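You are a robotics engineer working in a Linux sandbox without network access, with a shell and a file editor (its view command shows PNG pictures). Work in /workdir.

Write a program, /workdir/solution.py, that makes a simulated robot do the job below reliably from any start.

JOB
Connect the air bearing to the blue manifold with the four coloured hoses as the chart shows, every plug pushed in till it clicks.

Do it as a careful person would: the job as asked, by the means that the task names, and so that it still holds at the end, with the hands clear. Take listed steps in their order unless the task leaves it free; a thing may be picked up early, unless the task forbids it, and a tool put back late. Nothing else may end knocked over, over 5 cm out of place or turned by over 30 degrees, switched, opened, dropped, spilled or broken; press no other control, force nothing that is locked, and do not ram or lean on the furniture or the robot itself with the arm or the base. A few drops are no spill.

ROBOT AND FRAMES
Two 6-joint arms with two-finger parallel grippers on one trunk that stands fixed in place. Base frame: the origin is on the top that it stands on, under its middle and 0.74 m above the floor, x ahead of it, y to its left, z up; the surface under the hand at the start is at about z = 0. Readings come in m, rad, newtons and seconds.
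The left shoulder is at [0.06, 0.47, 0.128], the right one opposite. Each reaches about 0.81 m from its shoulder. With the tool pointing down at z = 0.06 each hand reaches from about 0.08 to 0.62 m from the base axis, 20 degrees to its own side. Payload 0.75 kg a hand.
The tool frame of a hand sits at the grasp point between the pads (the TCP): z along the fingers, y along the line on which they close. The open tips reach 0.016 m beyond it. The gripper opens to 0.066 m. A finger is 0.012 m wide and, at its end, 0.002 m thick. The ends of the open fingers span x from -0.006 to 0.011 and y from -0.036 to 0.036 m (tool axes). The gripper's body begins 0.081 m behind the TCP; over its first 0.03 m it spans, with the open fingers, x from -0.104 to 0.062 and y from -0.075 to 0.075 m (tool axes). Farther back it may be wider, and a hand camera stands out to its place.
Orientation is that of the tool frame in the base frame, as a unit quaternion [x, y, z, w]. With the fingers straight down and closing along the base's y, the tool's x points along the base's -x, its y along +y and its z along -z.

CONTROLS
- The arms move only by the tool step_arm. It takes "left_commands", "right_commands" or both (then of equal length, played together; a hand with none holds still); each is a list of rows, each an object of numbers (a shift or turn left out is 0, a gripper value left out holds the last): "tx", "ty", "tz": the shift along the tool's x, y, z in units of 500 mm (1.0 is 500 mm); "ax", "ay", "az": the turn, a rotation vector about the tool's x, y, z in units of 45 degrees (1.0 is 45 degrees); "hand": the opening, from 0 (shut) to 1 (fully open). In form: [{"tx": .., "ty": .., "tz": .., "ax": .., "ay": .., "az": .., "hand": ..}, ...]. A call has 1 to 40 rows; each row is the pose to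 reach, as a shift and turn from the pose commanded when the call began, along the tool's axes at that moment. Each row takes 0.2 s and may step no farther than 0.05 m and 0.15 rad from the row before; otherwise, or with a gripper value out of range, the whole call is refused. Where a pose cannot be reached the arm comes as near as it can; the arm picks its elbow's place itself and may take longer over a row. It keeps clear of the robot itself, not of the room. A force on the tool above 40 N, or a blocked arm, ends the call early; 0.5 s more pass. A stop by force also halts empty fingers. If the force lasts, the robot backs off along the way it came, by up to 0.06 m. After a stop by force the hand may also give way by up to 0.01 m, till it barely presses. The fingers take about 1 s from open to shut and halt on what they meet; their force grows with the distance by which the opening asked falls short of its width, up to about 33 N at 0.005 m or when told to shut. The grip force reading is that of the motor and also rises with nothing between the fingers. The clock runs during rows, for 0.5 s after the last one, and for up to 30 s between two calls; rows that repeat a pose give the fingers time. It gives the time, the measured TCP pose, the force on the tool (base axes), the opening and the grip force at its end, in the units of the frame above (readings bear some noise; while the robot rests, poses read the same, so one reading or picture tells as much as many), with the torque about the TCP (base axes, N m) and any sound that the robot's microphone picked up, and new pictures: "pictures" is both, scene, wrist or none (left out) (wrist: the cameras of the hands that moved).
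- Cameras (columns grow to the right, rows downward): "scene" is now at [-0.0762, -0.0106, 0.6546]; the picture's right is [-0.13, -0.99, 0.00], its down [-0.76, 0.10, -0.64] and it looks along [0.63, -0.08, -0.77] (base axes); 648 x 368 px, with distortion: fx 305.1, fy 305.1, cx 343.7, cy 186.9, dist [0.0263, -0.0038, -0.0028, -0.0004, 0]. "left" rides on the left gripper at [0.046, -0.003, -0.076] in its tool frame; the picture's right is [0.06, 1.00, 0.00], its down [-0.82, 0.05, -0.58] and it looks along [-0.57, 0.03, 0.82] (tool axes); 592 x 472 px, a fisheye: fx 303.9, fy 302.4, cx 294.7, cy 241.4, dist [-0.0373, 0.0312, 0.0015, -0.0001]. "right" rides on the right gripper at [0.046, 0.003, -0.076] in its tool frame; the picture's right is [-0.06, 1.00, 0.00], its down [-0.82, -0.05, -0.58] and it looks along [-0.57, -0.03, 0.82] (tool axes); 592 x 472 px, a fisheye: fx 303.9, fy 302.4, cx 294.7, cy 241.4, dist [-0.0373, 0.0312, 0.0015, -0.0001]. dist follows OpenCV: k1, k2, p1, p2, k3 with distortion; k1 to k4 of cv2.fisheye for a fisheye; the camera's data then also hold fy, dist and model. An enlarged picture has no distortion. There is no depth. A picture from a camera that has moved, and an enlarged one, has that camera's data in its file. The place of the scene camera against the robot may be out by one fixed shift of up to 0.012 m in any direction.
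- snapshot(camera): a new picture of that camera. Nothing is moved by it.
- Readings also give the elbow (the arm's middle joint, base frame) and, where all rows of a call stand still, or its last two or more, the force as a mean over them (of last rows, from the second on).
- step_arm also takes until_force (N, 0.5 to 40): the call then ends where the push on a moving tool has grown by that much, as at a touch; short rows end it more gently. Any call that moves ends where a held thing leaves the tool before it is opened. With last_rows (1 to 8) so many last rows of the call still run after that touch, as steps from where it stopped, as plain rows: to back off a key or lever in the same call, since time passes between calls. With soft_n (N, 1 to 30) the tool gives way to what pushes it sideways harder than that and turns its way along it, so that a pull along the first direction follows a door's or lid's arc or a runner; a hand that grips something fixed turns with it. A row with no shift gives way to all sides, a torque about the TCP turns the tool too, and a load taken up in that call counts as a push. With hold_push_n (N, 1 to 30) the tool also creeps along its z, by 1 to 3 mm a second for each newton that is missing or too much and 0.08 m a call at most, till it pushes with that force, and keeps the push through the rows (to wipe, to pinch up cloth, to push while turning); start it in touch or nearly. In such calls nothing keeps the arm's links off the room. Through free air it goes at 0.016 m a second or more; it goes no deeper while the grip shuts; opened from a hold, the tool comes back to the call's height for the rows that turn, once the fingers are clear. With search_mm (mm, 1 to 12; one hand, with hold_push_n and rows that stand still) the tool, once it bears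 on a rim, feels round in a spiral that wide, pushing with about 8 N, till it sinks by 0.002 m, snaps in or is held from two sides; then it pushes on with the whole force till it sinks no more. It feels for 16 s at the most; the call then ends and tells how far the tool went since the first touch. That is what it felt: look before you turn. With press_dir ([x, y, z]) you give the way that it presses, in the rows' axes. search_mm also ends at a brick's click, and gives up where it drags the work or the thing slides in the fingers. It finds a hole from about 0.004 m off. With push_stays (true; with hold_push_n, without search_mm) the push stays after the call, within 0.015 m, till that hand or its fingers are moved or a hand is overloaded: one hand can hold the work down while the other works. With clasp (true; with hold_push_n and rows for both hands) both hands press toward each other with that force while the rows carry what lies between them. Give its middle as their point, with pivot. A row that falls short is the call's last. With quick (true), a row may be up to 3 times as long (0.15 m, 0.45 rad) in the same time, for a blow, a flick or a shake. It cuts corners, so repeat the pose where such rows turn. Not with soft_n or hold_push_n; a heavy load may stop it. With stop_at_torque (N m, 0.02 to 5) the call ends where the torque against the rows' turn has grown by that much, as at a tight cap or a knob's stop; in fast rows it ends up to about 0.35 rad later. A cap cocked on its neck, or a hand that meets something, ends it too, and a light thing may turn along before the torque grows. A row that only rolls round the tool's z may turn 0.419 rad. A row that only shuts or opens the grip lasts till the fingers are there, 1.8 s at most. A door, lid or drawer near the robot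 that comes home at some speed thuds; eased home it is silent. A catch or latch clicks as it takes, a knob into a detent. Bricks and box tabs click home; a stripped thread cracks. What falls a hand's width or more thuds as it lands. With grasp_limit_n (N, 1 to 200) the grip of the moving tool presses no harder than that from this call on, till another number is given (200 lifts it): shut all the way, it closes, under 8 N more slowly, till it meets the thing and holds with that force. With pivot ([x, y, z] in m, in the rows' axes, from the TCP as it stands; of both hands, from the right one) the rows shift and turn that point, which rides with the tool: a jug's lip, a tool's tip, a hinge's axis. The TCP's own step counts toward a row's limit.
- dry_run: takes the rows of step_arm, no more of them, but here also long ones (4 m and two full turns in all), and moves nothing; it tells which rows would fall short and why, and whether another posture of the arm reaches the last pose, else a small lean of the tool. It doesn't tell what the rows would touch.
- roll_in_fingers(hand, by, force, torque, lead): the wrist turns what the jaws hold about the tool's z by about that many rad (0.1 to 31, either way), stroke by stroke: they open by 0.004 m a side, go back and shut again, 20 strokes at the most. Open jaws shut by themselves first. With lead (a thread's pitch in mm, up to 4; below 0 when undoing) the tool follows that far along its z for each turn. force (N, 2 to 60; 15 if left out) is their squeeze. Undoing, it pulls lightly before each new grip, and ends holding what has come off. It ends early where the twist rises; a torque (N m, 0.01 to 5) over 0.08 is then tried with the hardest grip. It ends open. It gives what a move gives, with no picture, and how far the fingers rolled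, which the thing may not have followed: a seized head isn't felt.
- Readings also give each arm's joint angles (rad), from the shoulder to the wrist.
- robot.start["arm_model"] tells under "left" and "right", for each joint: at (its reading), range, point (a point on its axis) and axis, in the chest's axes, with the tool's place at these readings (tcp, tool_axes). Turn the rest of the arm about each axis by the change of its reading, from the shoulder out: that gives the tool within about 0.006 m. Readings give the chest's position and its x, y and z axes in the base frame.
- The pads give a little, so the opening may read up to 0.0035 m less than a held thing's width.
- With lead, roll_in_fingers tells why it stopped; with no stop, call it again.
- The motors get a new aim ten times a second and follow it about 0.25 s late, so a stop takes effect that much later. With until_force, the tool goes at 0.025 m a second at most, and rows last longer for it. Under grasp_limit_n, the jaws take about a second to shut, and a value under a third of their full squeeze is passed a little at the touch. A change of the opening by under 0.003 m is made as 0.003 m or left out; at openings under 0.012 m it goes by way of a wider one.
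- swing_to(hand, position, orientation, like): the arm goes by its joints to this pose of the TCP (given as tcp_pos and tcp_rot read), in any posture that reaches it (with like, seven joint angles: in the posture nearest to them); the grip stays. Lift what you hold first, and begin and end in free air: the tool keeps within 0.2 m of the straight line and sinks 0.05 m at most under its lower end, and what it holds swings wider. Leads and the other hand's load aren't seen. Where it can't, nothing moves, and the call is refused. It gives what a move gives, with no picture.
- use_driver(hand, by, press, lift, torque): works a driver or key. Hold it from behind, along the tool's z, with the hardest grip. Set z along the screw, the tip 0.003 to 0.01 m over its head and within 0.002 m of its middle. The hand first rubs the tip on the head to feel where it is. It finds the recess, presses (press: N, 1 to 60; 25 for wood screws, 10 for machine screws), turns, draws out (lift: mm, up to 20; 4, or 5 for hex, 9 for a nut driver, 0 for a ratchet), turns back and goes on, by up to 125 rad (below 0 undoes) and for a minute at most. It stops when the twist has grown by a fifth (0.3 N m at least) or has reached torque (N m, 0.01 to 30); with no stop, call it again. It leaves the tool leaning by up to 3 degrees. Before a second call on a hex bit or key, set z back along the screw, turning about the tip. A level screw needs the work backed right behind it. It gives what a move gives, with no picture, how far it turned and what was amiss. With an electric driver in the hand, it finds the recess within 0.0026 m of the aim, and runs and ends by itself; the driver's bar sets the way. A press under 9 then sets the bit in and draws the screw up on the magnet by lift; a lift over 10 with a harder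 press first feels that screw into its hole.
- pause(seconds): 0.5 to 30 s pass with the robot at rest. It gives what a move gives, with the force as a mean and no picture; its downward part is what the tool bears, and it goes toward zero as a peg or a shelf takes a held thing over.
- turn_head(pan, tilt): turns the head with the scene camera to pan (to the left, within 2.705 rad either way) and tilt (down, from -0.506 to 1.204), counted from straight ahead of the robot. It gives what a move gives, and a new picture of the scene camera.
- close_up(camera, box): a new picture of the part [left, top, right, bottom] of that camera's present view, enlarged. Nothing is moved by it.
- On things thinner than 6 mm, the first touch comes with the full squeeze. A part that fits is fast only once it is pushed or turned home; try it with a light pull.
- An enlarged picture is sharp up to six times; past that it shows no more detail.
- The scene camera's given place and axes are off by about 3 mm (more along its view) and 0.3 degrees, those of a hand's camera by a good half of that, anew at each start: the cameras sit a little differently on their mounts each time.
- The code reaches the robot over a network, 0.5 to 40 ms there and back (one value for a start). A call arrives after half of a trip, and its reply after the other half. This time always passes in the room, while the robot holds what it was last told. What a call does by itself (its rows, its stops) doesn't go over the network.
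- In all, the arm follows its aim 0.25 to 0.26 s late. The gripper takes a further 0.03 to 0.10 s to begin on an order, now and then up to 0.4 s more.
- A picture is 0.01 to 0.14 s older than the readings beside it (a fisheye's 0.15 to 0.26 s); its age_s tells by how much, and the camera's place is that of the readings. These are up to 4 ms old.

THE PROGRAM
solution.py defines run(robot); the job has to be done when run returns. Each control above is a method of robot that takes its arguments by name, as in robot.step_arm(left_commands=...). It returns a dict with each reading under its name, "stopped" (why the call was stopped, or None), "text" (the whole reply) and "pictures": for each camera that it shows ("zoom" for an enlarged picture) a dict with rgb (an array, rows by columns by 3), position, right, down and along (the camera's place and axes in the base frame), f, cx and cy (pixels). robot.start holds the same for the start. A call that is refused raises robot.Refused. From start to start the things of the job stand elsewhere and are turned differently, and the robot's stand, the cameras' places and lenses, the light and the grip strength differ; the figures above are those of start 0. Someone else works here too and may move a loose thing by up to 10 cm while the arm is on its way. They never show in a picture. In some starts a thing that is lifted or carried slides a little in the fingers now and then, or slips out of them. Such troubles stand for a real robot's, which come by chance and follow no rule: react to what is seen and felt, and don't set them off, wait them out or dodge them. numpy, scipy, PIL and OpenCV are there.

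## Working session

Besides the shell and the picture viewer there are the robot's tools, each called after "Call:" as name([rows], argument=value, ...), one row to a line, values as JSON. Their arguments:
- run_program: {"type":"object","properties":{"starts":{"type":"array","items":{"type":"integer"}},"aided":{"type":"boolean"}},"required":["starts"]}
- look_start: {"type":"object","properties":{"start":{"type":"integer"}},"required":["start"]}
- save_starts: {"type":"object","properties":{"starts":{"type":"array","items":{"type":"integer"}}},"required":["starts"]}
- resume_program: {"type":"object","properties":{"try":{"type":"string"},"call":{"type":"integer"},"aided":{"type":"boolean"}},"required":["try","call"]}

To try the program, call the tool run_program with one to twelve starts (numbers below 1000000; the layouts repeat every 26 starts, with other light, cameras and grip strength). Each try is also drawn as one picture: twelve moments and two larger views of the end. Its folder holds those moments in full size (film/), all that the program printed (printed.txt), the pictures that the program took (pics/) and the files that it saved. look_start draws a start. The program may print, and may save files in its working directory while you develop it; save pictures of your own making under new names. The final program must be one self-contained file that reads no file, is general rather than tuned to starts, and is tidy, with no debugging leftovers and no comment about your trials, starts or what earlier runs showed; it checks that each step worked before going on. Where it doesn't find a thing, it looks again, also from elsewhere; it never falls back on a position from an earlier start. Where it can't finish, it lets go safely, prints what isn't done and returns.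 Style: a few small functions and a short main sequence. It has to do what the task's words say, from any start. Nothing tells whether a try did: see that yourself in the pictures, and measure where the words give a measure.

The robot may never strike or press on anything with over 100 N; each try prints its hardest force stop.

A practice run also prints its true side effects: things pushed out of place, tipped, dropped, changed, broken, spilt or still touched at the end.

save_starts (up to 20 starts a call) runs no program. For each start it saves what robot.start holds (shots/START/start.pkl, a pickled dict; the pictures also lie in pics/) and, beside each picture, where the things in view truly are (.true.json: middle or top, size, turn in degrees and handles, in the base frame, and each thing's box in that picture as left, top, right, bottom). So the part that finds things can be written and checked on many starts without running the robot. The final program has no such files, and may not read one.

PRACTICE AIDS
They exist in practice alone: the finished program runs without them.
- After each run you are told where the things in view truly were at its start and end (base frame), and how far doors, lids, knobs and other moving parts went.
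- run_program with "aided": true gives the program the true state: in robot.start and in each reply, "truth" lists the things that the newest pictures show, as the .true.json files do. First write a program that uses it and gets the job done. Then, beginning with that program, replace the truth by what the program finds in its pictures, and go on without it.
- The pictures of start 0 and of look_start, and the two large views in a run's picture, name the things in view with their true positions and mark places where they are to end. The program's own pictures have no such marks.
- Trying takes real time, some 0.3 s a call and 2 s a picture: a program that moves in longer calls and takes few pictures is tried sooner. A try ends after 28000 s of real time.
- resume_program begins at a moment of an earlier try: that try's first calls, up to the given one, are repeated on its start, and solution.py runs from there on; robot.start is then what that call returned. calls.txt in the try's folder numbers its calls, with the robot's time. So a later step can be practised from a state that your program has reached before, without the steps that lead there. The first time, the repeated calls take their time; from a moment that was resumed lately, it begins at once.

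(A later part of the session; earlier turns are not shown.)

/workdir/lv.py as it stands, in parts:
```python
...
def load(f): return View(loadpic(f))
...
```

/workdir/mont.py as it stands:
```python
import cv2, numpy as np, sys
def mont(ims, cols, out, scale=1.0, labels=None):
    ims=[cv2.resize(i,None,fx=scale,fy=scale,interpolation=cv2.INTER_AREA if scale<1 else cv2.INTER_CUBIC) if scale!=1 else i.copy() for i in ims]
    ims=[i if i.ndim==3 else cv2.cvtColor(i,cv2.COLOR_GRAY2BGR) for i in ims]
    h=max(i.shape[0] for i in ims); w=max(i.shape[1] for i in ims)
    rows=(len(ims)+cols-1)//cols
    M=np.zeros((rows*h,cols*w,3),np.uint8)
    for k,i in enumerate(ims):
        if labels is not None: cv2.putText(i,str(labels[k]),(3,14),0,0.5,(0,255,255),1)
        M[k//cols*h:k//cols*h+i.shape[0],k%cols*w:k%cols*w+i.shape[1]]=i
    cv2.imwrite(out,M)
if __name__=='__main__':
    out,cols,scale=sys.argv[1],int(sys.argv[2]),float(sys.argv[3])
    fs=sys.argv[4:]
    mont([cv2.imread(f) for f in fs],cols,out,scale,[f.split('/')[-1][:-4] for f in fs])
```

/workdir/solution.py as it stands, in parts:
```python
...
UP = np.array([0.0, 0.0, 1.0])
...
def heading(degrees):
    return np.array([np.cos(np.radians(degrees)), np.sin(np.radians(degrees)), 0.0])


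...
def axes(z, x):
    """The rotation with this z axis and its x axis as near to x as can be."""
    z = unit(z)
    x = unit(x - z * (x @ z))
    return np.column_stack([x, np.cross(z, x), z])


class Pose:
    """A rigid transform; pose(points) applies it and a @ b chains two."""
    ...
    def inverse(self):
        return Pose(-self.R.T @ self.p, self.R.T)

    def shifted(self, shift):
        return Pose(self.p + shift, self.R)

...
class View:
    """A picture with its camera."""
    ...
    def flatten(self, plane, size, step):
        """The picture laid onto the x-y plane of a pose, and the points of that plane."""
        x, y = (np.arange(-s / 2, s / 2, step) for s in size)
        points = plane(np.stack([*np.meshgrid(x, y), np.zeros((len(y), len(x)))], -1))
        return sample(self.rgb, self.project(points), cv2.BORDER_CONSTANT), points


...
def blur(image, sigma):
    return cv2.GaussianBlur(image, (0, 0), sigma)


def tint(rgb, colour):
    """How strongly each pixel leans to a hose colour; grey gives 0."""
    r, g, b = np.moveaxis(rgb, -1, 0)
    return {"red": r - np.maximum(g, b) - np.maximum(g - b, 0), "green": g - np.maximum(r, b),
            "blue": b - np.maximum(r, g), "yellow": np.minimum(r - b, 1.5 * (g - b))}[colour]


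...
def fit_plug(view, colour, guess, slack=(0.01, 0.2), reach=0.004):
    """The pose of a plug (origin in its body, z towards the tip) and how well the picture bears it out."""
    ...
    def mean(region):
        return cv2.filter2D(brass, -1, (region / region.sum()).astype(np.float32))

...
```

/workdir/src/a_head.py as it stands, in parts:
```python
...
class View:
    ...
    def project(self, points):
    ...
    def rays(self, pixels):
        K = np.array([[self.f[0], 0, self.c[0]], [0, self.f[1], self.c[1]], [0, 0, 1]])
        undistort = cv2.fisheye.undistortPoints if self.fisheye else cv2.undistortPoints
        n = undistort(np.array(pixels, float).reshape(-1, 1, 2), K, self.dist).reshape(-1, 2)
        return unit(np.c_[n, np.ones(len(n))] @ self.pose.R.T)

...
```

```bash
cd /workdir && cat exp/bot.py && cat exp/e10.py && cat lv.py && ls exp runs
```

```text
import time
np.set_printoptions(precision=3, suppress=True, linewidth=200)
Rot=Rotation; hdir=heading; frame=lambda z,x:axes(np.array(z,float),np.array(x,float))
class Bot:
    def __init__(s,robot): s.robot=robot; s.r=dict(robot.start); s.log=[]
    def call(s,name,**k):
        t=time.time(); r=getattr(s.robot,name)(**k); s.r.update({a:b for a,b in r.items()})
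        s.dt=time.time()-t
        ex=[l for l in r['text'].split('\n') if not l.startswith(('left_','right_','time_s','chest','head pan')) and 'times; it has' not in l and 'joints allow' not in l and l.strip()]
        if ex: print('   >>',name,ex)
        return r
    def pose(s,h): return np.array(s.r[h+'_tcp_pos']),Rot.from_quat(s.r[h+'_tcp_rot']).as_matrix()
    def rows(s,h,p,R,hand=None,step=0.03,turn=0.12,hold=0):
        p0,R0=s.pose(h); d=R0.T@(np.asarray(p)-p0); w=Rot.from_matrix(R0.T@R).as_rotvec() if R is not None else np.zeros(3)
        n=int(max(1,np.ceil(np.linalg.norm(d)/step),np.ceil(np.linalg.norm(w)/turn)))
        out=[]
        for i in list(range(1,n+1))+[n]*hold:
            f=i/n; row=dict(zip(['tx','ty','tz','ax','ay','az'],map(float,np.r_[d*f/0.5,w*f/(np.pi/4)])))
            if hand is not None: row['hand']=hand
            out.append(row)
        return out
    def move(s,h,p,R=None,hand=None,step=0.03,turn=0.12,hold=0,**k):
        r=s.call('step_arm',**{h+'_commands':s.rows(h,p,R,hand,step,turn,hold)},**k)
        p1,R1=s.pose(h)
        print(f"t={r['time_s']} {h} at {p1} err {(p1-p)*1000} rot {np.degrees(Rot.from_matrix(R1@R.T).as_rotvec()) if R is not None else ''} F {r[h+'_ft_force']} open {r[h+'_opening']} stop {r['stopped']} real {s.dt:.1f}")
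        return r
    def grip(s,h,v,**k):
        r=s.call('step_arm',**{h+'_commands':[{'hand':v}]},**k); print('grip',r[h+'_opening'],r[h+'_finger_force'],r['stopped']); return r
    def snap(s,c): return s.call('snapshot',camera=c)['pictures'][c]
def tool(az,al): 
    d=hdir(az); a=np.radians(al); return frame(d*np.sin(a)-UP*np.cos(a),-d*np.cos(a)-UP*np.sin(a))
def red(b,c='red'): return [(t['centre'],t.get('tilt'),t.get('yaw')) for t in b.r['truth'] if c+' hose plug' in t['name']]
class Ins:
    def __init__(s,b,h,col,S): s.b,s.h,s.col,s.S=b,h,col,S; s.T=None; s.plug=Pose([0.0004,-0.0142,0.091],axes(np.array([0,-1,0.12]),np.array([1.,0,0])))
    def look(s,box=[160,0,440,280]):
        b=s.b; v=View(b.call('close_up',camera=s.h,box=box)['pictures']['zoom'])
        pl,q=fit_plug(v,s.col,v.pose@s.plug); s.plug=v.pose.inverse()@pl
        T,q2=fit_rings(v,s.S,match_rings(v,s.S,Pose()) if s.T is None else v.pose@s.E@v.pose.inverse()); s.T=T; s.E=v.pose.inverse()@T@v.pose
        w=T.inverse()@pl; s.tip=w(UP*TIP)-s.S[0]; s.ax=w.z; s.tipread=pl(UP*TIP)
        print('   tip',s.tip*1000,'tilt',np.degrees(s.ax[:2]),'q %.2f %.2f'%(q,q2),'inhand',s.plug.p*1000,s.plug.z,'E',np.degrees(Rotation.from_matrix(T.R).as_rotvec()))
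    def go(s,h,rot=True,**k):
        p,R=s.b.pose(s.h); P=Pose(p,R)
        if rot: P=P.turned(turn_between(s.ax,-UP),s.tipread)
        P=P.shifted(UP*h-s.tip); return s.b.move(s.h,P.p,P.R,**k)
def run(robot):
    b=Bot(robot); J=lambda h:print('    q',b.r[h+'_joint angles'])
    T=robot.start['truth']
    b.move('right',[0.25,-0.35,0.32],tool(60,0))
    r=b.call('turn_head',pan=0.0,tilt=0.8)
    pl=[t for t in T if t['name']=='red hose plug']
    c=np.array(pl[1]['centre']); az=120
    b.move('left',c+[0,0,0.15],tool(30,0)); J('left')
    R=tool(az,0)
    b.move('left',c+[0,0,0.08],tool(az-4,0),hold=2); J('left')
    R=b.pose('left')[1]
    b.move('left',c+[0,0,0.04],R,hand=0.6,hold=2,pictures='wrist')
    b.move('left',c+[0,0,0.012]-hdir(-60)*0.0,R,hand=0.6,step=0.01,hold=2,pictures='wrist')
    b.grip('left',0,pictures='wrist')
    b.move('left',c+[0,0,0.3],R)
    b.move('left',[0.25,0.25,0.35],tool(10,0)); J('left')
    b.move('left',[0.25,0.2,0.35],tool(-90,0),pictures='scene'); J('left')
    for al in (50,70,90):
        b.move('left',[0.25,0.05,0.35],tool(-90,al)); J('left'); b.call('pause',seconds=2); b.snap('scene'); print(red(b))
import json, glob, sys, time
for f in ['a_head','b_vision']: exec(open(f'/workdir/src/{f}.py').read())
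from mont import mont
np.set_printoptions(precision=4, suppress=True, linewidth=200)
def loadpic(f):
    p=json.load(open(f.replace('.png','.json')))
    p={k:(np.array(v) if isinstance(v,list) else v) for k,v in p.items()}
    p['rgb']=cv2.imread(f)[:,:,::-1].copy(); return p
def load(f): return View(loadpic(f))
def bgr(v,gain=1.0): return np.clip(v.rgb[:,:,::-1]*gain,0,255).astype(np.uint8).copy()
def dots(im,uv,col=(0,255,0)):
    for u in np.asarray(uv).reshape(-1,2):
        if np.isfinite(u).all() and abs(u).max()<5000: cv2.circle(im,tuple(int(round(k*16)) for k in u),12,col,-1,cv2.LINE_AA,4)
def drawplug(im,v,pose,col=(0,255,0)):
    for pr in (BODY,STEM): dots(im,v.project(pose(silhouette(v,pose,pr,50)[0])),col)
def drawrings(im,v,T,S,col=(255,0,255)):
    for r in (RING_INNER,RING_OUTER): dots(im,v.project(T(S[:,None]+circle(r,20))),col)
exp:
base.py
bot.py
e1.py
e10.py
e2.py
e3.py
e4.py
e5.py
e6.py
e7.py
e8.py
e9.py
rings0.py

runs:
002_start1
004_start0
005_start3
006_start3
007_start3
008_start3
009_start3
010_start3
011_start3
012_start3
013_start3
014_start3
015_start3
```

```bash
cd /workdir && ls runs/015_start3/pics && cat runs/015_start3/calls.txt | cut -c1-200 && cat runs/015_start3/printed.txt | cut -c1-260 && cat exp/e9.py
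```

```text
000_left.json
000_left.png
000_right.json
000_right.png
000_scene.json
000_scene.png
002_scene.json
002_scene.png
006_left.json
006_left.png
007_left.json
007_left.png
008_left.json
008_left.png
012_scene.json
012_scene.png
015_scene.json
015_scene.png
018_scene.json
018_scene.png
021_scene.json
021_scene.png
1 2.4 s step_arm
2 3.5 s turn_head
3 5.7 s step_arm
4 9.2 s step_arm
5 10.6 s step_arm
6 12.1 s step_arm
7 13.3 s step_arm
8 15.9 s step_arm
9 19.7 s step_arm
10 23.2 s step_arm
11 25.4 s step_arm
12 27.9 s pause
13 28.0 s snapshot
14 29.3 s step_arm
15 31.9 s pause
16 31.9 s snapshot
17 33.2 s step_arm
18 35.7 s pause
19 35.7 s snapshot
t=2.4 right at [ 0.252 -0.348  0.321] err [1.9 1.8 0.5] rot [ 0.214 -0.141 -0.098] F [5.9, 4.6, 5.2] open 0.0659 stop None real 1.6
t=5.7 left at [0.258 0.242 0.157] err [ 0.8 -2.2 -1.1] rot [-0.03   0.111 -0.093] F [6.5, -7.2, 1.1] open 0.0659 stop None real 1.3
    q [0.855, -0.157, 0.0, 1.988, 0.003, 1.311, 1.374]
t=9.2 left at [0.257 0.245 0.092] err [0.3 0.9 4.3] rot [-0.875 -0.535 -0.424] F [0.1, -0.9, 4.0] open 0.0659 stop None real 2.0
    q [0.85, -0.098, 0.0, 2.154, 0.003, 1.065, 2.866]
t=10.6 left at [0.257 0.244 0.049] err [0.3 0.2 1. ] rot [ 0.13  -0.214  0.67 ] F [1.1, -0.1, 4.6] open 0.04 stop None real 2.7
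t=12.1 left at [0.256 0.244 0.02 ] err [-0.6 -0.2  0.3] rot [-0.062 -0.096  0.158] F [0.8, -0.5, 3.8] open 0.04 stop None real 2.1
grip 0.0146 31.4 None
t=15.9 left at [0.257 0.246 0.304] err [ 0.   1.9 -4.1] rot [ 0.088  0.349 -0.415] F [-5.1, 5.7, -5.9] open 0.0146 stop None real 3.2
t=19.7 left at [0.251 0.25  0.351] err [ 1.1 -0.1  1.5] rot [-0.134  0.218  0.441] F [-5.7, 5.3, -9.0] open 0.0146 stop None real 5.7
    q [0.853, -0.145, 0.0, 1.311, 0.005, 1.976, 1.037]
t=23.2 left at [0.25 0.2  0.35] err [-0.3 -0.3 -0.1] rot [0.567 0.081 0.162] F [-5.6, 6.6, -8.7] open 0.0146 stop None real 5.6
    q [0.962, -0.007, 0.0, 1.162, -0.005, 1.995, -0.611]
t=25.4 left at [0.254 0.047 0.345] err [ 3.7 -2.6 -4.7] rot [ 0.965  0.118 -0.323] F [6.1, -8.5, 5.4] open 0.0146 stop None real 3.1
    q [0.949, -0.072, 0.0, 1.492, 0.541, 1.042, -0.738]
   >> snapshot ['taken']
[([0.296, -0.032, 0.174], 15, 21.0), ([0.254, 0.045, 0.333], 43, 88.0)]
t=29.3 left at [0.247 0.049 0.35 ] err [-3.2 -1.3  0.3] rot [ 0.149 -0.066 -0.942] F [7.0, -7.5, 2.3] open 0.0146 stop None real 1.9
    q [0.89, -0.192, 0.0, 1.812, 1.098, 0.742, -1.246]
   >> snapshot ['taken']
[([0.296, -0.016, 0.216], 14, 43.0), ([0.248, 0.042, 0.343], 22, 88.0)]
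t=33.2 left at [0.248 0.053 0.357] err [-1.9  3.1  7.1] rot [-0.802 -0.917  0.344] F [0.8, -1.6, 3.2] open 0.0146 stop None real 1.9
    q [0.86, -0.204, 0.0, 2.044, 1.89, 0.754, -2.002]
   >> snapshot ['taken']
[([0.305, 0.02, 0.25], 14, 70.0), ([0.251, 0.044, 0.356], 1, 89.0)]
def run(robot):
    b=Bot(robot)
    S=np.array([[0.3793-0.042*i,y,0.04] for y in (0.083,-0.0375) for i in range(4)])[[6,4,5,7]]
    I=Ins(b,'right','red',S); I.look()
    p0,R0=b.pose('right')
    for k in range(18):
        p,R=b.pose('right'); r=b.move('right',[p0[0],p0[1],p[2]-0.0025],R0,step=0.003,hold=1)
        if k%2: I.look()
```

View /workdir/runs/015_start3/film.png

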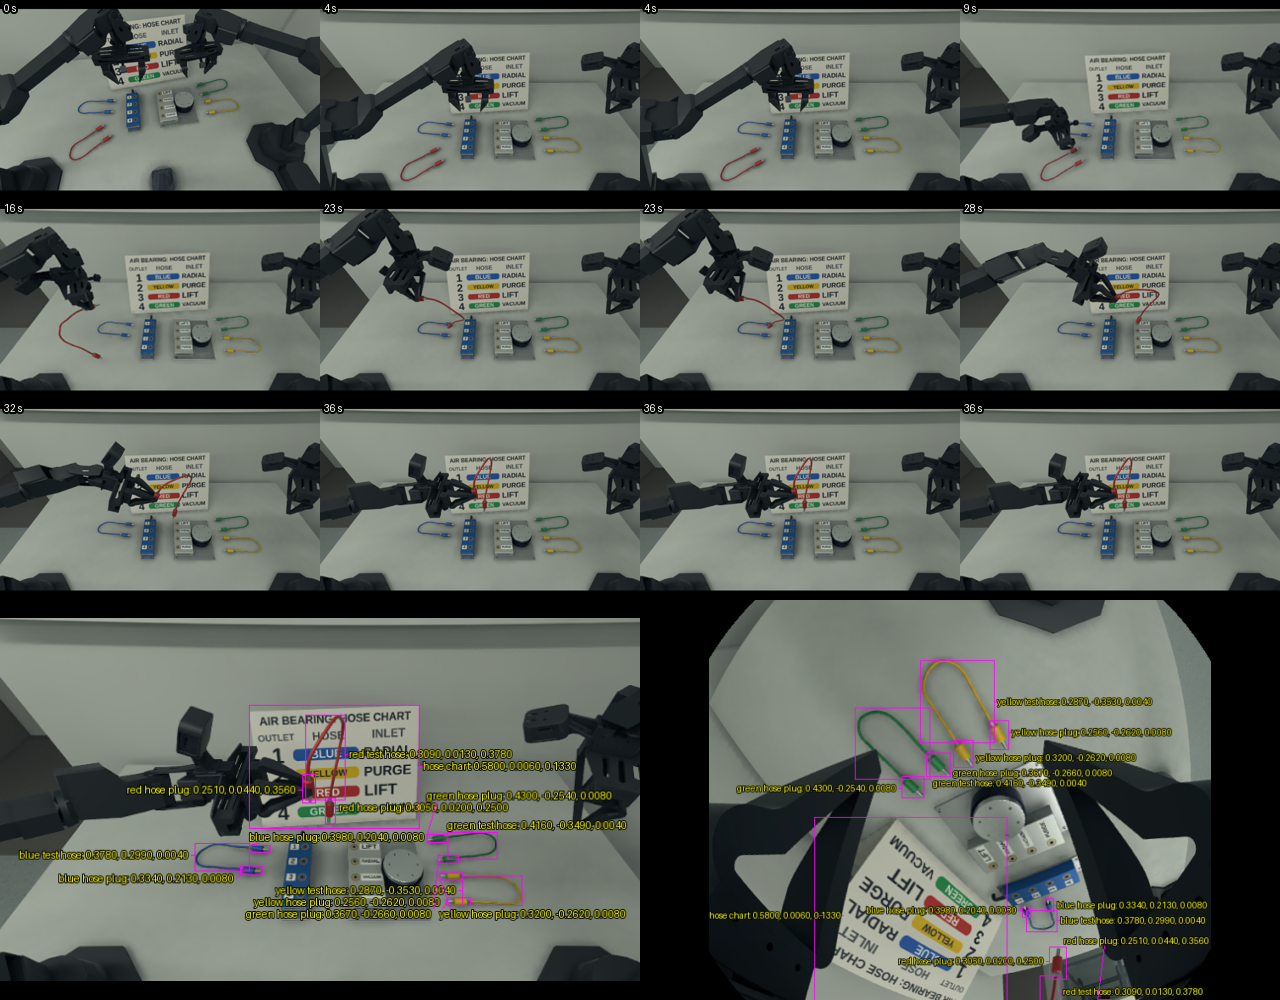

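```bash
cd /workdir && cat > src/c_spot.py <<'EOF'


def colour_mask(rgb, colour):
    smooth = blur(rgb, 0.8)
    return (tint(smooth, colour) > 0.22 * smooth.max(2) + 4).astype(np.uint8)


def spot_plugs(view, colour, plane, size):
    """Rough poses of the plugs of one colour that lie near a plane."""
    step = 0.001
    flat, points = view.flatten(plane, size, step)
    mask = colour_mask(flat, colour)
    thick = cv2.morphologyEx(mask, cv2.MORPH_OPEN, cv2.getStructuringElement(cv2.MORPH_ELLIPSE, (11, 11)))
    count, labels = cv2.connectedComponents(thick)
    plugs = []
    for label in range(1, count):
        blob = points[labels == label]
        middle = blob.mean(0)
        _, spread, directions = np.linalg.svd(blob - middle, full_matrices=False)
        length, width = spread[:2] * np.sqrt(12 / len(blob))
        if 0.015 < length < 0.05 and width < 0.026:
            hose = (points[mask > 0] - middle) @ directions[:2].T
            hose = hose[(np.abs(hose[:, 0]) > 0.7 * length) & (np.abs(hose[:, 0]) < 0.05) & (np.abs(hose[:, 1]) < 0.007), 0]
            plugs.append(Pose(middle, axes(directions[0] * (-1 if np.sign(hose).sum() > 0 else 1), plane.z)))
    return plugs
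EOF
cat > src/d_arms.py <<'EOF'


# ---------------------------------------------------------------- robot

def tool(azimuth, tilt=0):
    """The tool's orientation when it points down, tilted up towards an azimuth, with its camera behind."""
    return axes(heading(azimuth) * np.sin(np.radians(tilt)) - UP * np.cos(np.radians(tilt)), -heading(azimuth) - UP)


class Rig:
    """The robot with its latest readings."""

    def __init__(self, robot):
        self.robot, self.state = robot, dict(robot.start)

    def call(self, control, **arguments):
        reply = getattr(self.robot, control)(**arguments)
        self.state.update(reply)
        return reply

    def pose(self, hand):
        return Pose(self.state[hand + "_tcp_pos"], Rotation.from_quat(self.state[hand + "_tcp_rot"]).as_matrix())

    def holds(self, hand):
        return 0.010 < self.state[hand + "_opening"] < 0.018

    def look(self, camera, box=None):
        if box is None:
            return View(self.call("snapshot", camera=camera)["pictures"][camera])
        return View(self.call("close_up", camera=camera, box=[int(side) for side in box])["pictures"]["zoom"])

    def move(self, goals, step=0.035, opening=None, **options):
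        """Take each hand straight to its goal pose; the hands arrive together."""
        ways = {}
        for hand, goal in goals.items():
            way = self.pose(hand).inverse() @ goal
            ways[hand] = np.r_[way.p, Rotation.from_matrix(way.R).as_rotvec()]
        count = max(max(np.linalg.norm(way[:3]) / step, np.linalg.norm(way[3:]) / 0.13) for way in ways.values())
        count = int(np.clip(np.ceil(count), 1, 39))
        for hand, way in ways.items():
            way = way / np.repeat([0.5, np.pi / 4], 3)
            rows = [dict(zip(("tx", "ty", "tz", "ax", "ay", "az"), (way * min(k / count, 1)).tolist()))
                    for k in range(1, count + 2)]
            if opening is not None:
                rows[0]["hand"] = opening / 0.066
            options[hand + "_commands"] = rows
        return self.call("step_arm", **options)

    def grip(self, hand, opening):
        return self.call("step_arm", **{hand + "_commands": [{"hand": opening / 0.066}]})
EOF
cat > exp/dbg.py <<'EOF'


import time as _time
np.set_printoptions(precision=3, suppress=True, linewidth=220)
_call = Rig.call
_n = [0]
def _dbg_call(self, control, **a):
    t = _time.time()
    try:
        r = _call(self, control, **a)
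    except Exception as e:
        print('   !! refused', control, e); raise
    if control in ('step_arm','swing_to','pause','turn_head'): _n[0] += 1
    ex = [l for l in r['text'].split('\n') if not l.startswith(('left_', 'right_', 'time_s', 'chest', 'head pan','taken')) and 'times; it has' not in l and 'joints allow' not in l and l.strip()]
    if ex: print('   >>', control, [e[:200] for e in ex])
    return r
Rig.call = _dbg_call
_move = Rig.move
VERBOSE = [True]
def _dbg_move(self, goals, *a, **k):
    r = _move(self, goals, *a, **k)
    for h, g in goals.items():
        p = self.pose(h)
        if VERBOSE[0]: print(f"t={r['time_s']} {h[0]} {p.p} err {np.round((p.p-g.p)*1000,1)} {np.degrees(np.linalg.norm(Rotation.from_matrix(p.R@g.R.T).as_rotvec())):.1f}° F {r[h+'_ft_force']} op {r[h+'_opening']} q {np.round(np.array(r[h+'_joint angles'])[4:],2)}")
    return r
Rig.move = _dbg_move
def truth(rig, c='red'):
    return [(t['centre'], t.get('tilt'), t.get('yaw')) for t in rig.state.get('truth', []) if c + ' hose plug' in t['name']]
EOF
cat > mk.sh <<'EOF'
#!/bin/bash
cd /workdir && cat src/*.py exp/dbg.py "$@" > solution.py && python3 -c "import ast;ast.parse(open('solution.py').read())"
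EOF
chmod +x mk.sh
sed -i "s/for f in \['a_head','b_vision'\]: exec(open(f'\/workdir\/src\/{f}.py').read())/for f in sorted(glob.glob('\/workdir\/src\/*.py')): exec(open(f).read())/" lv.py; head -3 lv.py
cat > exp/e11.py <<'EOF'
SIDE={'left':1,'right':-1}
def grasp_pose(plug, azimuth, lean):
    R = axes(plug.z, heading(azimuth)) @ axes(-UP, heading(0)).T @ tool(0, lean)
    return Pose(plug(-0.006*UP) - 0.005*R[:,2], R)
def take(rig, hand, colour, expected, lean=50):
    az=90*-SIDE[hand]; d=heading(az)
    rig.move({hand: Pose(expected-0.12*d, tool(az,65))}, opening=0.066)
    v=rig.look(hand); rig.look('scene'); print(truth(rig,colour))
    found=spot_plugs(v,colour,Pose(expected,axes(d,UP)),(0.25,0.25)); print([(p.p,p.z) for p in found])
    plug=min(found,key=lambda p:p.p[2])
    for back in (0.06,0.025,0.008,0,None):
        plug,q=fit_plug(v,colour,plug,slack=(0.02,0.3)); print('   plug',plug.p,plug.z,'q %.2f'%q,'intool',(rig.pose(hand).inverse()@plug).p*1000,(rig.pose(hand).inverse()@plug).z)
        if back is None: break
        g=grasp_pose(plug,az,lean)
        rig.move({hand:g.shifted(-back*d)})
        v=rig.look(hand)
    rig.look('scene'); print(truth(rig,colour))
    rig.grip(hand,0); print('open',rig.state[hand+'_opening'])
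    v=rig.look(hand); plug,q=fit_plug(v,colour,plug); print('   plug',plug.p,plug.z,'q %.2f'%q,'intool',(rig.pose(hand).inverse()@plug).p*1000,(rig.pose(hand).inverse()@plug).z)
def run(robot):
    rig=Rig(robot)
    rig.call('turn_head',pan=0,tilt=0.7)
    rig.move({'left':Pose([0.25,0.06,0.43],tool(-90,50))})
    take(rig,'right','red',np.array([0.25,-0.03,0.27]))
    rig.grip('left',0.066)
    p=rig.pose('left'); rig.move({'left':p.shifted(heading(90)*0.12)})
    rig.look('scene'); print(truth(rig))
    rig.move({'right':Pose([0.25,-0.06,0.40],tool(90,50))})
    rig.call('pause',seconds=1);rig.look('scene'); print(truth(rig))
    rig.move({'right':Pose([0.25,-0.06,0.42],tool(90,30))})
    rig.call('pause',seconds=1);rig.look('scene'); print(truth(rig))
EOF
./mk.sh exp/e11.py
```

```text
import json, glob, sys, time
for f in sorted(glob.glob('/workdir/src/*.py')): exec(open(f).read())
from mont import mont
```

Call:
resume_program(try="015_start3", call=13, aided=true)

```text
start 3: the program ran to its end; ended at 49 s after 25 calls; force stops 0; side effects: ab red a is still touched; picture: runs/016_start3/film.png
truly, at the start (base frame, m): blue test hose middle [0.378, 0.299, 0.004]; blue hose plug middle [0.334, 0.213, 0.008], turned 160.0 degrees; blue hose plug middle [0.398, 0.204, 0.008], turned 171.0 degrees; yellow test hose middle [0.287, -0.353, 0.004]; yellow hose plug middle [0.256, -0.262, 0.008], turned 177.0 degrees; yellow hose plug middle [0.32, -0.262, 0.008], turned 4.0 degrees; red test hose middle [0.182, 0.305, 0.004]; red hose plug middle [0.203, 0.21, 0.008], turned 33.0 degrees; red hose plug middle [0.257, 0.244, 0.008], turned -150.0 degrees; green test hose middle [0.416, -0.349, 0.004]; green hose plug middle [0.367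, -0.266, 0.008], turned -173.0 degrees; green hose plug middle [0.43, -0.254, 0.008], turned -176.0 degrees; hose chart middle [0.58, 0.006, 0.133], turned -85.0 degrees
truly, at the end (base frame, m): blue test hose middle [0.378, 0.299, 0.004]; blue hose plug middle [0.334, 0.213, 0.008], turned 160.0 degrees; blue hose plug middle [0.398, 0.204, 0.008], turned 171.0 degrees; yellow test hose middle [0.287, -0.353, 0.004]; yellow hose plug middle [0.256, -0.262, 0.008], turned 177.0 degrees; yellow hose plug middle [0.32, -0.262, 0.008], turned 4.0 degrees; red test hose middle [0.227, 0.009, 0.398]; red hose plug middle [0.253, -0.066, 0.408], turned 2.0 degrees; red hose plug middle [0.234, -0.005, 0.263], turned 16.0 degrees; green test hose middle [0.416, -0.349, 0.004]; green hose plug middle [0.367, -0.266, 0.008], turned -173.0 degrees; green hose plug middle [0.43, -0.254, 0.008], turned -176.0 degrees
t=30.5 l [0.242 0.064 0.436] err [-7.6  3.8  6.5] 1.0° F [-6.4, 7.3, -10.9] op 0.0146 q [ 0.49  1.28 -0.6 ]
t=33.2 r [ 0.25  -0.152  0.273] err [-0.4 -2.2  3.1] 0.9° F [1.8, -0.5, 5.0] op 0.0659 q [ 1.2   0.9  -1.55]
[([0.288, -0.012, 0.268], 16, 20.0), ([0.244, 0.062, 0.425], 42, 88.0)]
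[(array([ 0.3  , -0.03 ,  0.283]), array([-0.181,  0.   , -0.983]))]
   plug [ 0.303 -0.016  0.285] [-0.099  0.266 -0.959] q 0.72 intool [-67.546 -54.09  118.549] [0.756 0.112 0.645]
t=34.9 r [ 0.303 -0.084  0.289] err [-0.9 -1.8 -4.3] 0.9° F [-8.4, -5.3, -4.1] op 0.0659 q [ 1.18  0.9  -1.37]
   plug [ 0.301 -0.016  0.285] [-0.077  0.296 -0.952] q 0.20 intool [-24.593   2.462  63.567] [ 0.743 -0.028  0.669]
t=36.2 r [ 0.301 -0.046  0.291] err [-0.6  1.3 -1.2] 0.9° F [-6.2, -7.8, -2.5] op 0.0659 q [ 1.2   0.83 -1.38]
   plug [ 0.295 -0.016  0.283] [-0.079  0.27  -0.96 ] q 0.64 intool [-4.02   4.733 30.599] [ 0.777 -0.003  0.629]
t=37.3 r [ 0.296 -0.031  0.292] err [ 0.5 -0.3  1. ] 0.4° F [-5.4, -7.6, -3.5] op 0.0659 q [ 1.17  0.79 -1.33]
   plug [ 0.293 -0.015  0.278] [-0.056  0.256 -0.965] q 0.59 intool [ 6.382  2.315 20.191] [ 0.779 -0.022  0.626]
t=38.4 r [ 0.293 -0.021  0.286] err [-0.   0.3  0.3] 0.4° F [-5.1, -8.8, -3.1] op 0.0659 q [ 1.13  0.76 -1.31]
   plug [ 0.29  -0.011  0.276] [-0.024  0.233 -0.972] q 0.41 intool [ 5.595  2.653 13.04 ] [ 0.782 -0.039  0.622]
[([0.284, -0.008, 0.257], 18, 5.0), ([0.244, 0.062, 0.425], 42, 88.0)]
open 0.0146
   plug [ 0.292 -0.017  0.271] [-0.009  0.325 -0.946] q 0.55 intool [13.127  1.024  9.332] [ 0.717 -0.046  0.696]
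t=43.1 l [0.249 0.183 0.434] err [ 5.2 -0.5 -3.1] 0.2° F [5.5, -6.0, 7.1] op 0.0659 q [ 0.7   1.44 -0.85]
[([0.289, -0.011, 0.257], 17, 3.0), ([0.263, 0.027, 0.154], 18, 18.0)]
t=44.7 r [ 0.254 -0.056  0.389] err [  3.5   4.2 -10.9] 1.0° F [0.5, 1.7, -6.6] op 0.0146 q [ 0.51  1.17 -0.65]
[([0.258, -0.054, 0.362], 6, 2.0), ([0.234, -0.006, 0.24], 20, 18.0)]
t=47.6 r [ 0.247 -0.062  0.431] err [-3.4 -2.4 11.3] 1.0° F [-6.9, -12.7, -17.0] op 0.0146 q [ 0.27  1.82 -0.42]
[([0.253, -0.066, 0.408], 18, 2.0), ([0.234, -0.005, 0.263], 20, 16.0)]
```

```bash
cd /workdir && ls runs/016_start3/pics | grep png | tr '\n' ' '; cd runs/016_start3/pics; python3 - <<'EOF'
import cv2,glob,numpy as np
fs=sorted(glob.glob('*_right.png'))[-6:]
a=[cv2.resize(cv2.imread(f),None,fx=0.7,fy=0.7) for f in fs]
r1=np.vstack([np.hstack(a[:3]),np.hstack(a[3:6])])
fs=sorted(glob.glob('*_scene.png'))[-4:]
b=[cv2.resize(cv2.imread(f)[20:260,220:480],(r1.shape[1]//4,int(r1.shape[1]//4*240/260))) for f in fs]
r2=np.hstack(b); r2=cv2.resize(r2,(r1.shape[1],r2.shape[0]))
cv2.imwrite('/workdir/tmp/m.png',np.clip(np.vstack([r1,r2])*1.4,0,255).astype(np.uint8))
EOF
```

```text
018_scene.png 019_scene.png 022_right.png 023_scene.png 025_right.png 027_right.png 029_right.png 032_right.png 033_scene.png 035_right.png 038_scene.png 041_scene.png 044_scene.png 
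```

View /workdir/tmp/m.png

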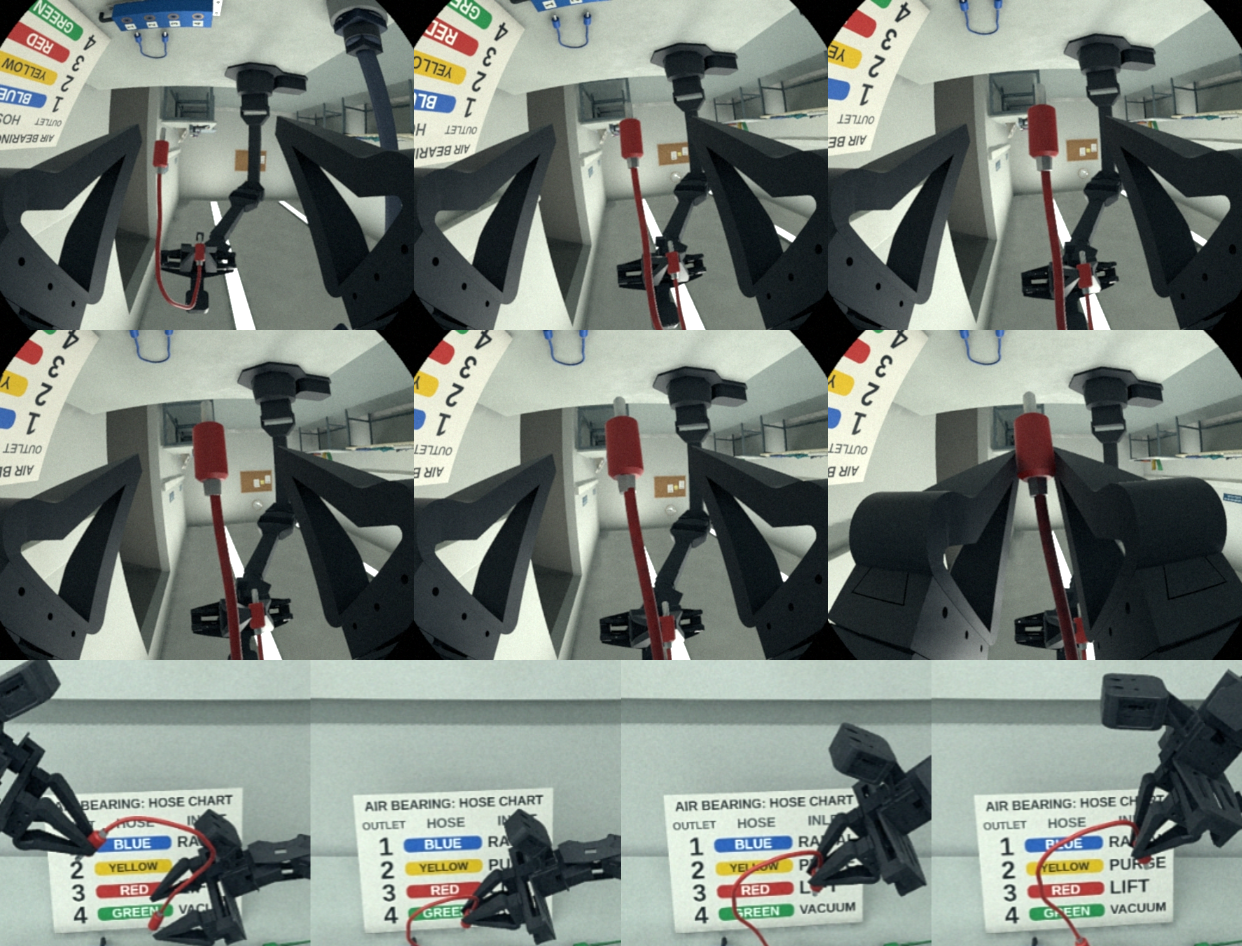

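```bash
cd /workdir && cat > t5.py <<'EOF'
from lv import *
d='runs/016_start3/pics/'
v=[load(d+f'{n}_right.png') for n in ('022','025','027','029','032','035')]
def centre(vw):
    m=colour_mask(vw.rgb,'red'); pts=[]
    n,l,st,_=cv2.connectedComponentsWithStats(m)
    for r in range(200,465,8):
        xs=np.nonzero(m[r])[0]; xs=xs[(xs>200)&(xs<400)]
        if len(xs):
            run=np.split(xs,np.nonzero(np.diff(xs)>2)[0]+1)[0]; pts.append((run.mean(),r,len(run)))
    return np.array(pts)
a=centre(v[0]); b=centre(v[1])
ra=v[0].rays(a[:,:2]); bi=np.array([np.interp(np.arange(200,464,0.5),b[:,1],b[:,0]),np.arange(200,464,0.5)]).T; rb=v[1].rays(bi)
for r,px in zip(ra,a):
    n=np.cross(r,rb); gap=np.abs(n@(v[1].pose.p-v[0].pose.p))/np.linalg.norm(n,axis=1); k=gap.argmin()
    t=np.linalg.lstsq(np.c_[r,-rb[k]],v[1].pose.p-v[0].pose.p,rcond=None)[0]
    print(px,v[0].pose.p+t[0]*r,round(gap[k]*1000,1))
for vw in v: print(centre(vw)[::4,[0,2]].T)
EOF
python3 t5.py
```

```text
[230.5 208.   20. ] [ 0.297  -0.0339  0.2751] 10.6
[230. 216.  19.] [ 0.2973 -0.0356  0.2806] 5.1
[229. 224.  19.] [ 0.2966 -0.0428  0.2854] 0.0
[228.5 232.   20. ] [ 0.2971 -0.044   0.2906] 0.0
[227. 248.   1.] [ 0.2982 -0.0468  0.301 ] 0.1
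[227. 256.   5.] [ 0.2981 -0.0493  0.306 ] 0.0
[227. 264.   5.] [ 0.2983 -0.0505  0.3112] 0.1
[227. 272.   5.] [ 0.298  -0.0534  0.3159] 0.1
[227. 280.   5.] [ 0.298  -0.0556  0.3208] 0.0
[227.5 288.    4. ] [ 0.2979 -0.0567  0.326 ] 0.0
[227.5 296.    4. ] [ 0.2978 -0.0592  0.3307] 0.1
[228. 304.   5.] [ 0.2976 -0.0609  0.3357] 0.0
[228. 312.   5.] [ 0.2977 -0.0631  0.3405] 0.0
[227. 320.   5.] [ 0.2978 -0.0675  0.3444] 0.1
[227. 328.   5.] [ 0.2979 -0.0695  0.3492] 0.0
[226. 336.   5.] [ 0.2983 -0.073   0.3533] 0.1
[225. 344.   5.] [ 0.2989 -0.0759  0.3577] 0.0
[224.5 352.    6. ] [ 0.299  -0.0792  0.3619] 0.0
[225. 360.   5.] [ 0.2989 -0.0811  0.3668] 0.0
[225. 368.   7.] [ 0.2988 -0.0842  0.3711] 0.0
[226. 376.   7.] [ 0.2987 -0.0856  0.3766] 0.1
[225. 384.   7.] [ 0.2984 -0.0913  0.3789] 0.1
[225. 392.   7.] [ 0.2977 -0.0964  0.3815] 0.0
[226.5 400.    6. ] [ 0.2992 -0.0923  0.3918] 2.6
[229.5 408.    6. ] [ 0.3009 -0.085   0.4056] 5.4
[232.5 416.    6. ] [ 0.3025 -0.0773  0.4209] 8.7
[237. 424.   7.] [ 0.3038 -0.0666  0.4403] 12.0
[245. 432.   7.] [ 0.3046 -0.0463  0.4714] 14.2
[[230.5 227.  227.  228.  225.  226.  229.5]
 [ 20.    1.    5.    5.    5.    7.    6. ]]
[[310.  313.5 318.5 323.5 329.  332.5 334.5 339.5 346.5]
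 [ 29.    6.    8.    8.    9.   10.   10.   10.   10. ]]
[[307.  311.  314.5 319.  324.5 327.5 329.  331. ]
 [ 41.   11.   12.   11.   12.   14.   13.   11. ]]
[[301.5 309.  313.  319.  324.5 329.5 332.5 335.5]
 [ 46.   13.   13.   13.   12.   14.   14.   12. ]]
[[302.  309.5 314.5 320.  326.5 333.5 339.5 354.5]
 [ 49.   14.   16.   15.   14.   16.   16.   34. ]]
[[298.5 304.5 308.5 314.5 322.5 331.  338.  344.5]
 [ 52.   12.   10.   10.   10.   13.   15.   12. ]]
```

```bash
cd /workdir && cat > exp/e12.py <<'EOF'
SIDE={'left':1,'right':-1}
def zoom(rig,scene,x,y,z):
    uv=scene.project(np.array([[a,b,c] for a in x for b in y for c in z])); lo=np.maximum(uv.min(0),0); hi=np.minimum(uv.max(0),[648,368])
    print(lo,hi); return rig.look('scene',[*lo,*hi])
def run(robot):
    rig=Rig(robot)
    rig.move({h:Pose([0.28,0.45*s,0.32],tool(-40*s,0)) for h,s in SIDE.items()},step=0.045)
    scene=View(rig.call('turn_head',pan=0,tilt=0.95)['pictures']['scene'])
    print(scene.pose.p, rig.state['chest position'], rig.state['left_elbow'])
    zoom(rig,scene,(0.1,0.5),(-0.2,0.2),(0.036,))
    zoom(rig,scene,(0.0,0.6),(0.0,0.5),(0,))
    zoom(rig,scene,(0.0,0.6),(-0.6,-0.1),(0,))
    zoom(rig,scene,(0.42,0.72),(-0.28,0.28),(0,0.27))
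EOF
./mk.sh exp/e12.py
```

```text
(no output)
```

Call:
run_program(starts=[0,1])

```text
start 0: the program ran to its end; ended at 4 s after 6 calls; force stops 0; side effects: none; picture: runs/017_start0/film.png
truly, at the start (base frame, m): blue test hose middle [0.381, 0.255, 0.006]; blue hose plug middle [0.427, 0.173, 0.008], turned 36.0 degrees; blue hose plug middle [0.459, 0.204, 0.008], turned 37.0 degrees; yellow test hose middle [0.245, -0.347, 0.004]; yellow hose plug middle [0.189, -0.268, 0.008], turned -167.0 degrees; yellow hose plug middle [0.251, -0.25, 0.008], turned 20.0 degrees; red test hose middle [0.312, 0.272, 0.006]; red hose plug middle [0.251, 0.196, 0.008], turned 161.0 degrees; red hose plug middle [0.317, 0.174, 0.008], turned 164.0 degrees; green test hose middle [0.389, -0.305, 0.004]; green hose plug middle [0.372, -0.209, 0.008], turned 161.0 degrees; green hose plug middle [0.436, -0.22, 0.008], turned 163.0 degrees; hose chart middle [0.617, -0.01, 0.133], turned -88.0 degrees
truly, at the end (base frame, m): blue test hose middle [0.381, 0.255, 0.006]; blue hose plug middle [0.427, 0.173, 0.008], turned 36.0 degrees; blue hose plug middle [0.459, 0.204, 0.008], turned 37.0 degrees; yellow test hose middle [0.245, -0.347, 0.004]; yellow hose plug middle [0.189, -0.268, 0.008], turned -167.0 degrees; yellow hose plug middle [0.251, -0.25, 0.008], turned 20.0 degrees; red test hose middle [0.312, 0.272, 0.006]; red hose plug middle [0.251, 0.196, 0.008], turned 161.0 degrees; red hose plug middle [0.317, 0.174, 0.008], turned 164.0 degrees; green test hose middle [0.389, -0.305, 0.004]; green hose plug middle [0.372, -0.209, 0.008], turned 161.0 degrees; green hose plug middle [0.436, -0.22, 0.008], turned 163.0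 degrees
t=2.7 l [0.281 0.452 0.318] err [ 0.7  1.9 -1.9] 1.0° F [8.2, -1.2, 5.8] op 0.066 q [ 0.02  1.87 -0.62]
t=2.7 r [ 0.279 -0.452  0.316] err [-0.6 -1.6 -4.5] 1.0° F [1.0, 0.8, -6.1] op 0.066 q [ 0.01  1.88 -0.62]
[-0.08  -0.     0.649] [0.0, 0.0, 0.1281] [-0.0051, 0.4739, 0.4271]
[241.882 145.246] [445.136 294.127]
[ 71.823 128.723] [343.569 356.424]
[376.609 128.347] [648.  356.4]
[199.49   15.248] [487.227 176.513]

start 1: the program ran to its end; ended at 4 s after 6 calls; force stops 0; side effects: none; picture: runs/017_start1/film.png
truly, at the start (base frame, m): blue test hose middle [0.467, 0.248, 0.004]; blue hose plug middle [0.402, 0.181, 0.008], turned 146.0 degrees; blue hose plug middle [0.457, 0.15, 0.008], turned 150.0 degrees; yellow test hose middle [0.288, -0.36, 0.004]; yellow hose plug middle [0.292, -0.263, 0.008], turned 155.0 degrees; yellow hose plug middle [0.351, -0.287, 0.008], turned -17.0 degrees; red test hose middle [0.151, 0.172, 0.004]; red hose plug middle [0.15, 0.076, 0.008], turned 19.0 degrees; red hose plug middle [0.21, 0.096, 0.008], turned -163.0 degrees; green test hose middle [0.476, -0.362, 0.004]; green hose plug middle [0.45, -0.268, 0.008], turned 172.0 degrees; green hose plug middle [0.514, -0.273, 0.008], turned 169.0 degrees; hose chart middle [0.635, 0.073, 0.133], turned -80.0 degrees
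truly, at the end (base frame, m): blue test hose middle [0.467, 0.248, 0.004]; blue hose plug middle [0.402, 0.181, 0.008], turned 146.0 degrees; blue hose plug middle [0.457, 0.15, 0.008], turned 150.0 degrees; yellow test hose middle [0.288, -0.36, 0.004]; yellow hose plug middle [0.292, -0.263, 0.008], turned 155.0 degrees; yellow hose plug middle [0.351, -0.287, 0.008], turned -17.0 degrees; red test hose middle [0.151, 0.172, 0.004]; red hose plug middle [0.15, 0.076, 0.008], turned 19.0 degrees; red hose plug middle [0.21, 0.096, 0.008], turned -163.0 degrees; green test hose middle [0.476, -0.362, 0.004]; green hose plug middle [0.45, -0.268, 0.008], turned 172.0 degrees; green hose plug middle [0.514, -0.273, 0.008], turned 169.0 degrees
t=2.5 l [0.281 0.452 0.317] err [ 1.5  2.  -3. ] 0.9° F [4.6, -1.5, 3.4] op 0.066 q [ 0.02  1.88 -0.62]
t=2.5 r [ 0.28  -0.451  0.315] err [-0.5 -0.8 -4.8] 0.8° F [0.8, 0.8, -6.5] op 0.066 q [ 0.01  1.88 -0.61]
[-0.08   0.     0.649] [-0.0, 0.0001, 0.128] [-0.0031, 0.474, 0.4269]
[253.492 149.443] [434.23  281.915]
[102.502 134.572] [344.073 336.526]
[373.526 134.778] [634.85  337.967]
[216.098  33.702] [472.155 177.416]
```

```bash
cd /workdir; d=$(ls -d runs/*_start0 | tail -1); ls $d/pics; python3 mont.py tmp/m.png 3 0.65 $(ls $d/pics/*.png | tail -5)
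```

```text
000_left.json
000_left.png
000_right.json
000_right.png
000_scene.json
000_scene.png
002_scene.json
002_scene.png
003_zoom.json
003_zoom.png
004_zoom.json
004_zoom.png
005_zoom.json
005_zoom.png
006_zoom.json
006_zoom.png
```

View /workdir/tmp/m.png

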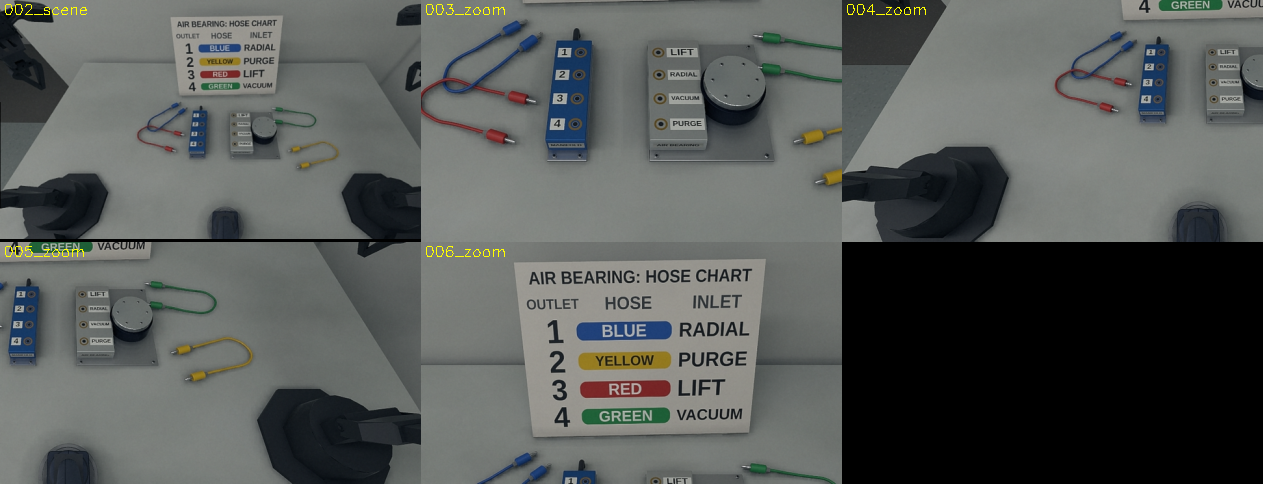

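```bash
cd /workdir && python3 - <<'EOF'
s=open('exp/dbg.py').read()
s=s.replace("import time as _time\n","import time as _time, builtins as _b\n_log=open('log.txt','w')\nLOUD=[False]\ndef print(*a):\n    _b.print(*a,file=_log,flush=True)\n    if LOUD[0]: _b.print(*a)\n")
open('exp/dbg.py','w').write(s)
EOF
./mk.sh exp/e12.py
```

```text
(no output)
```

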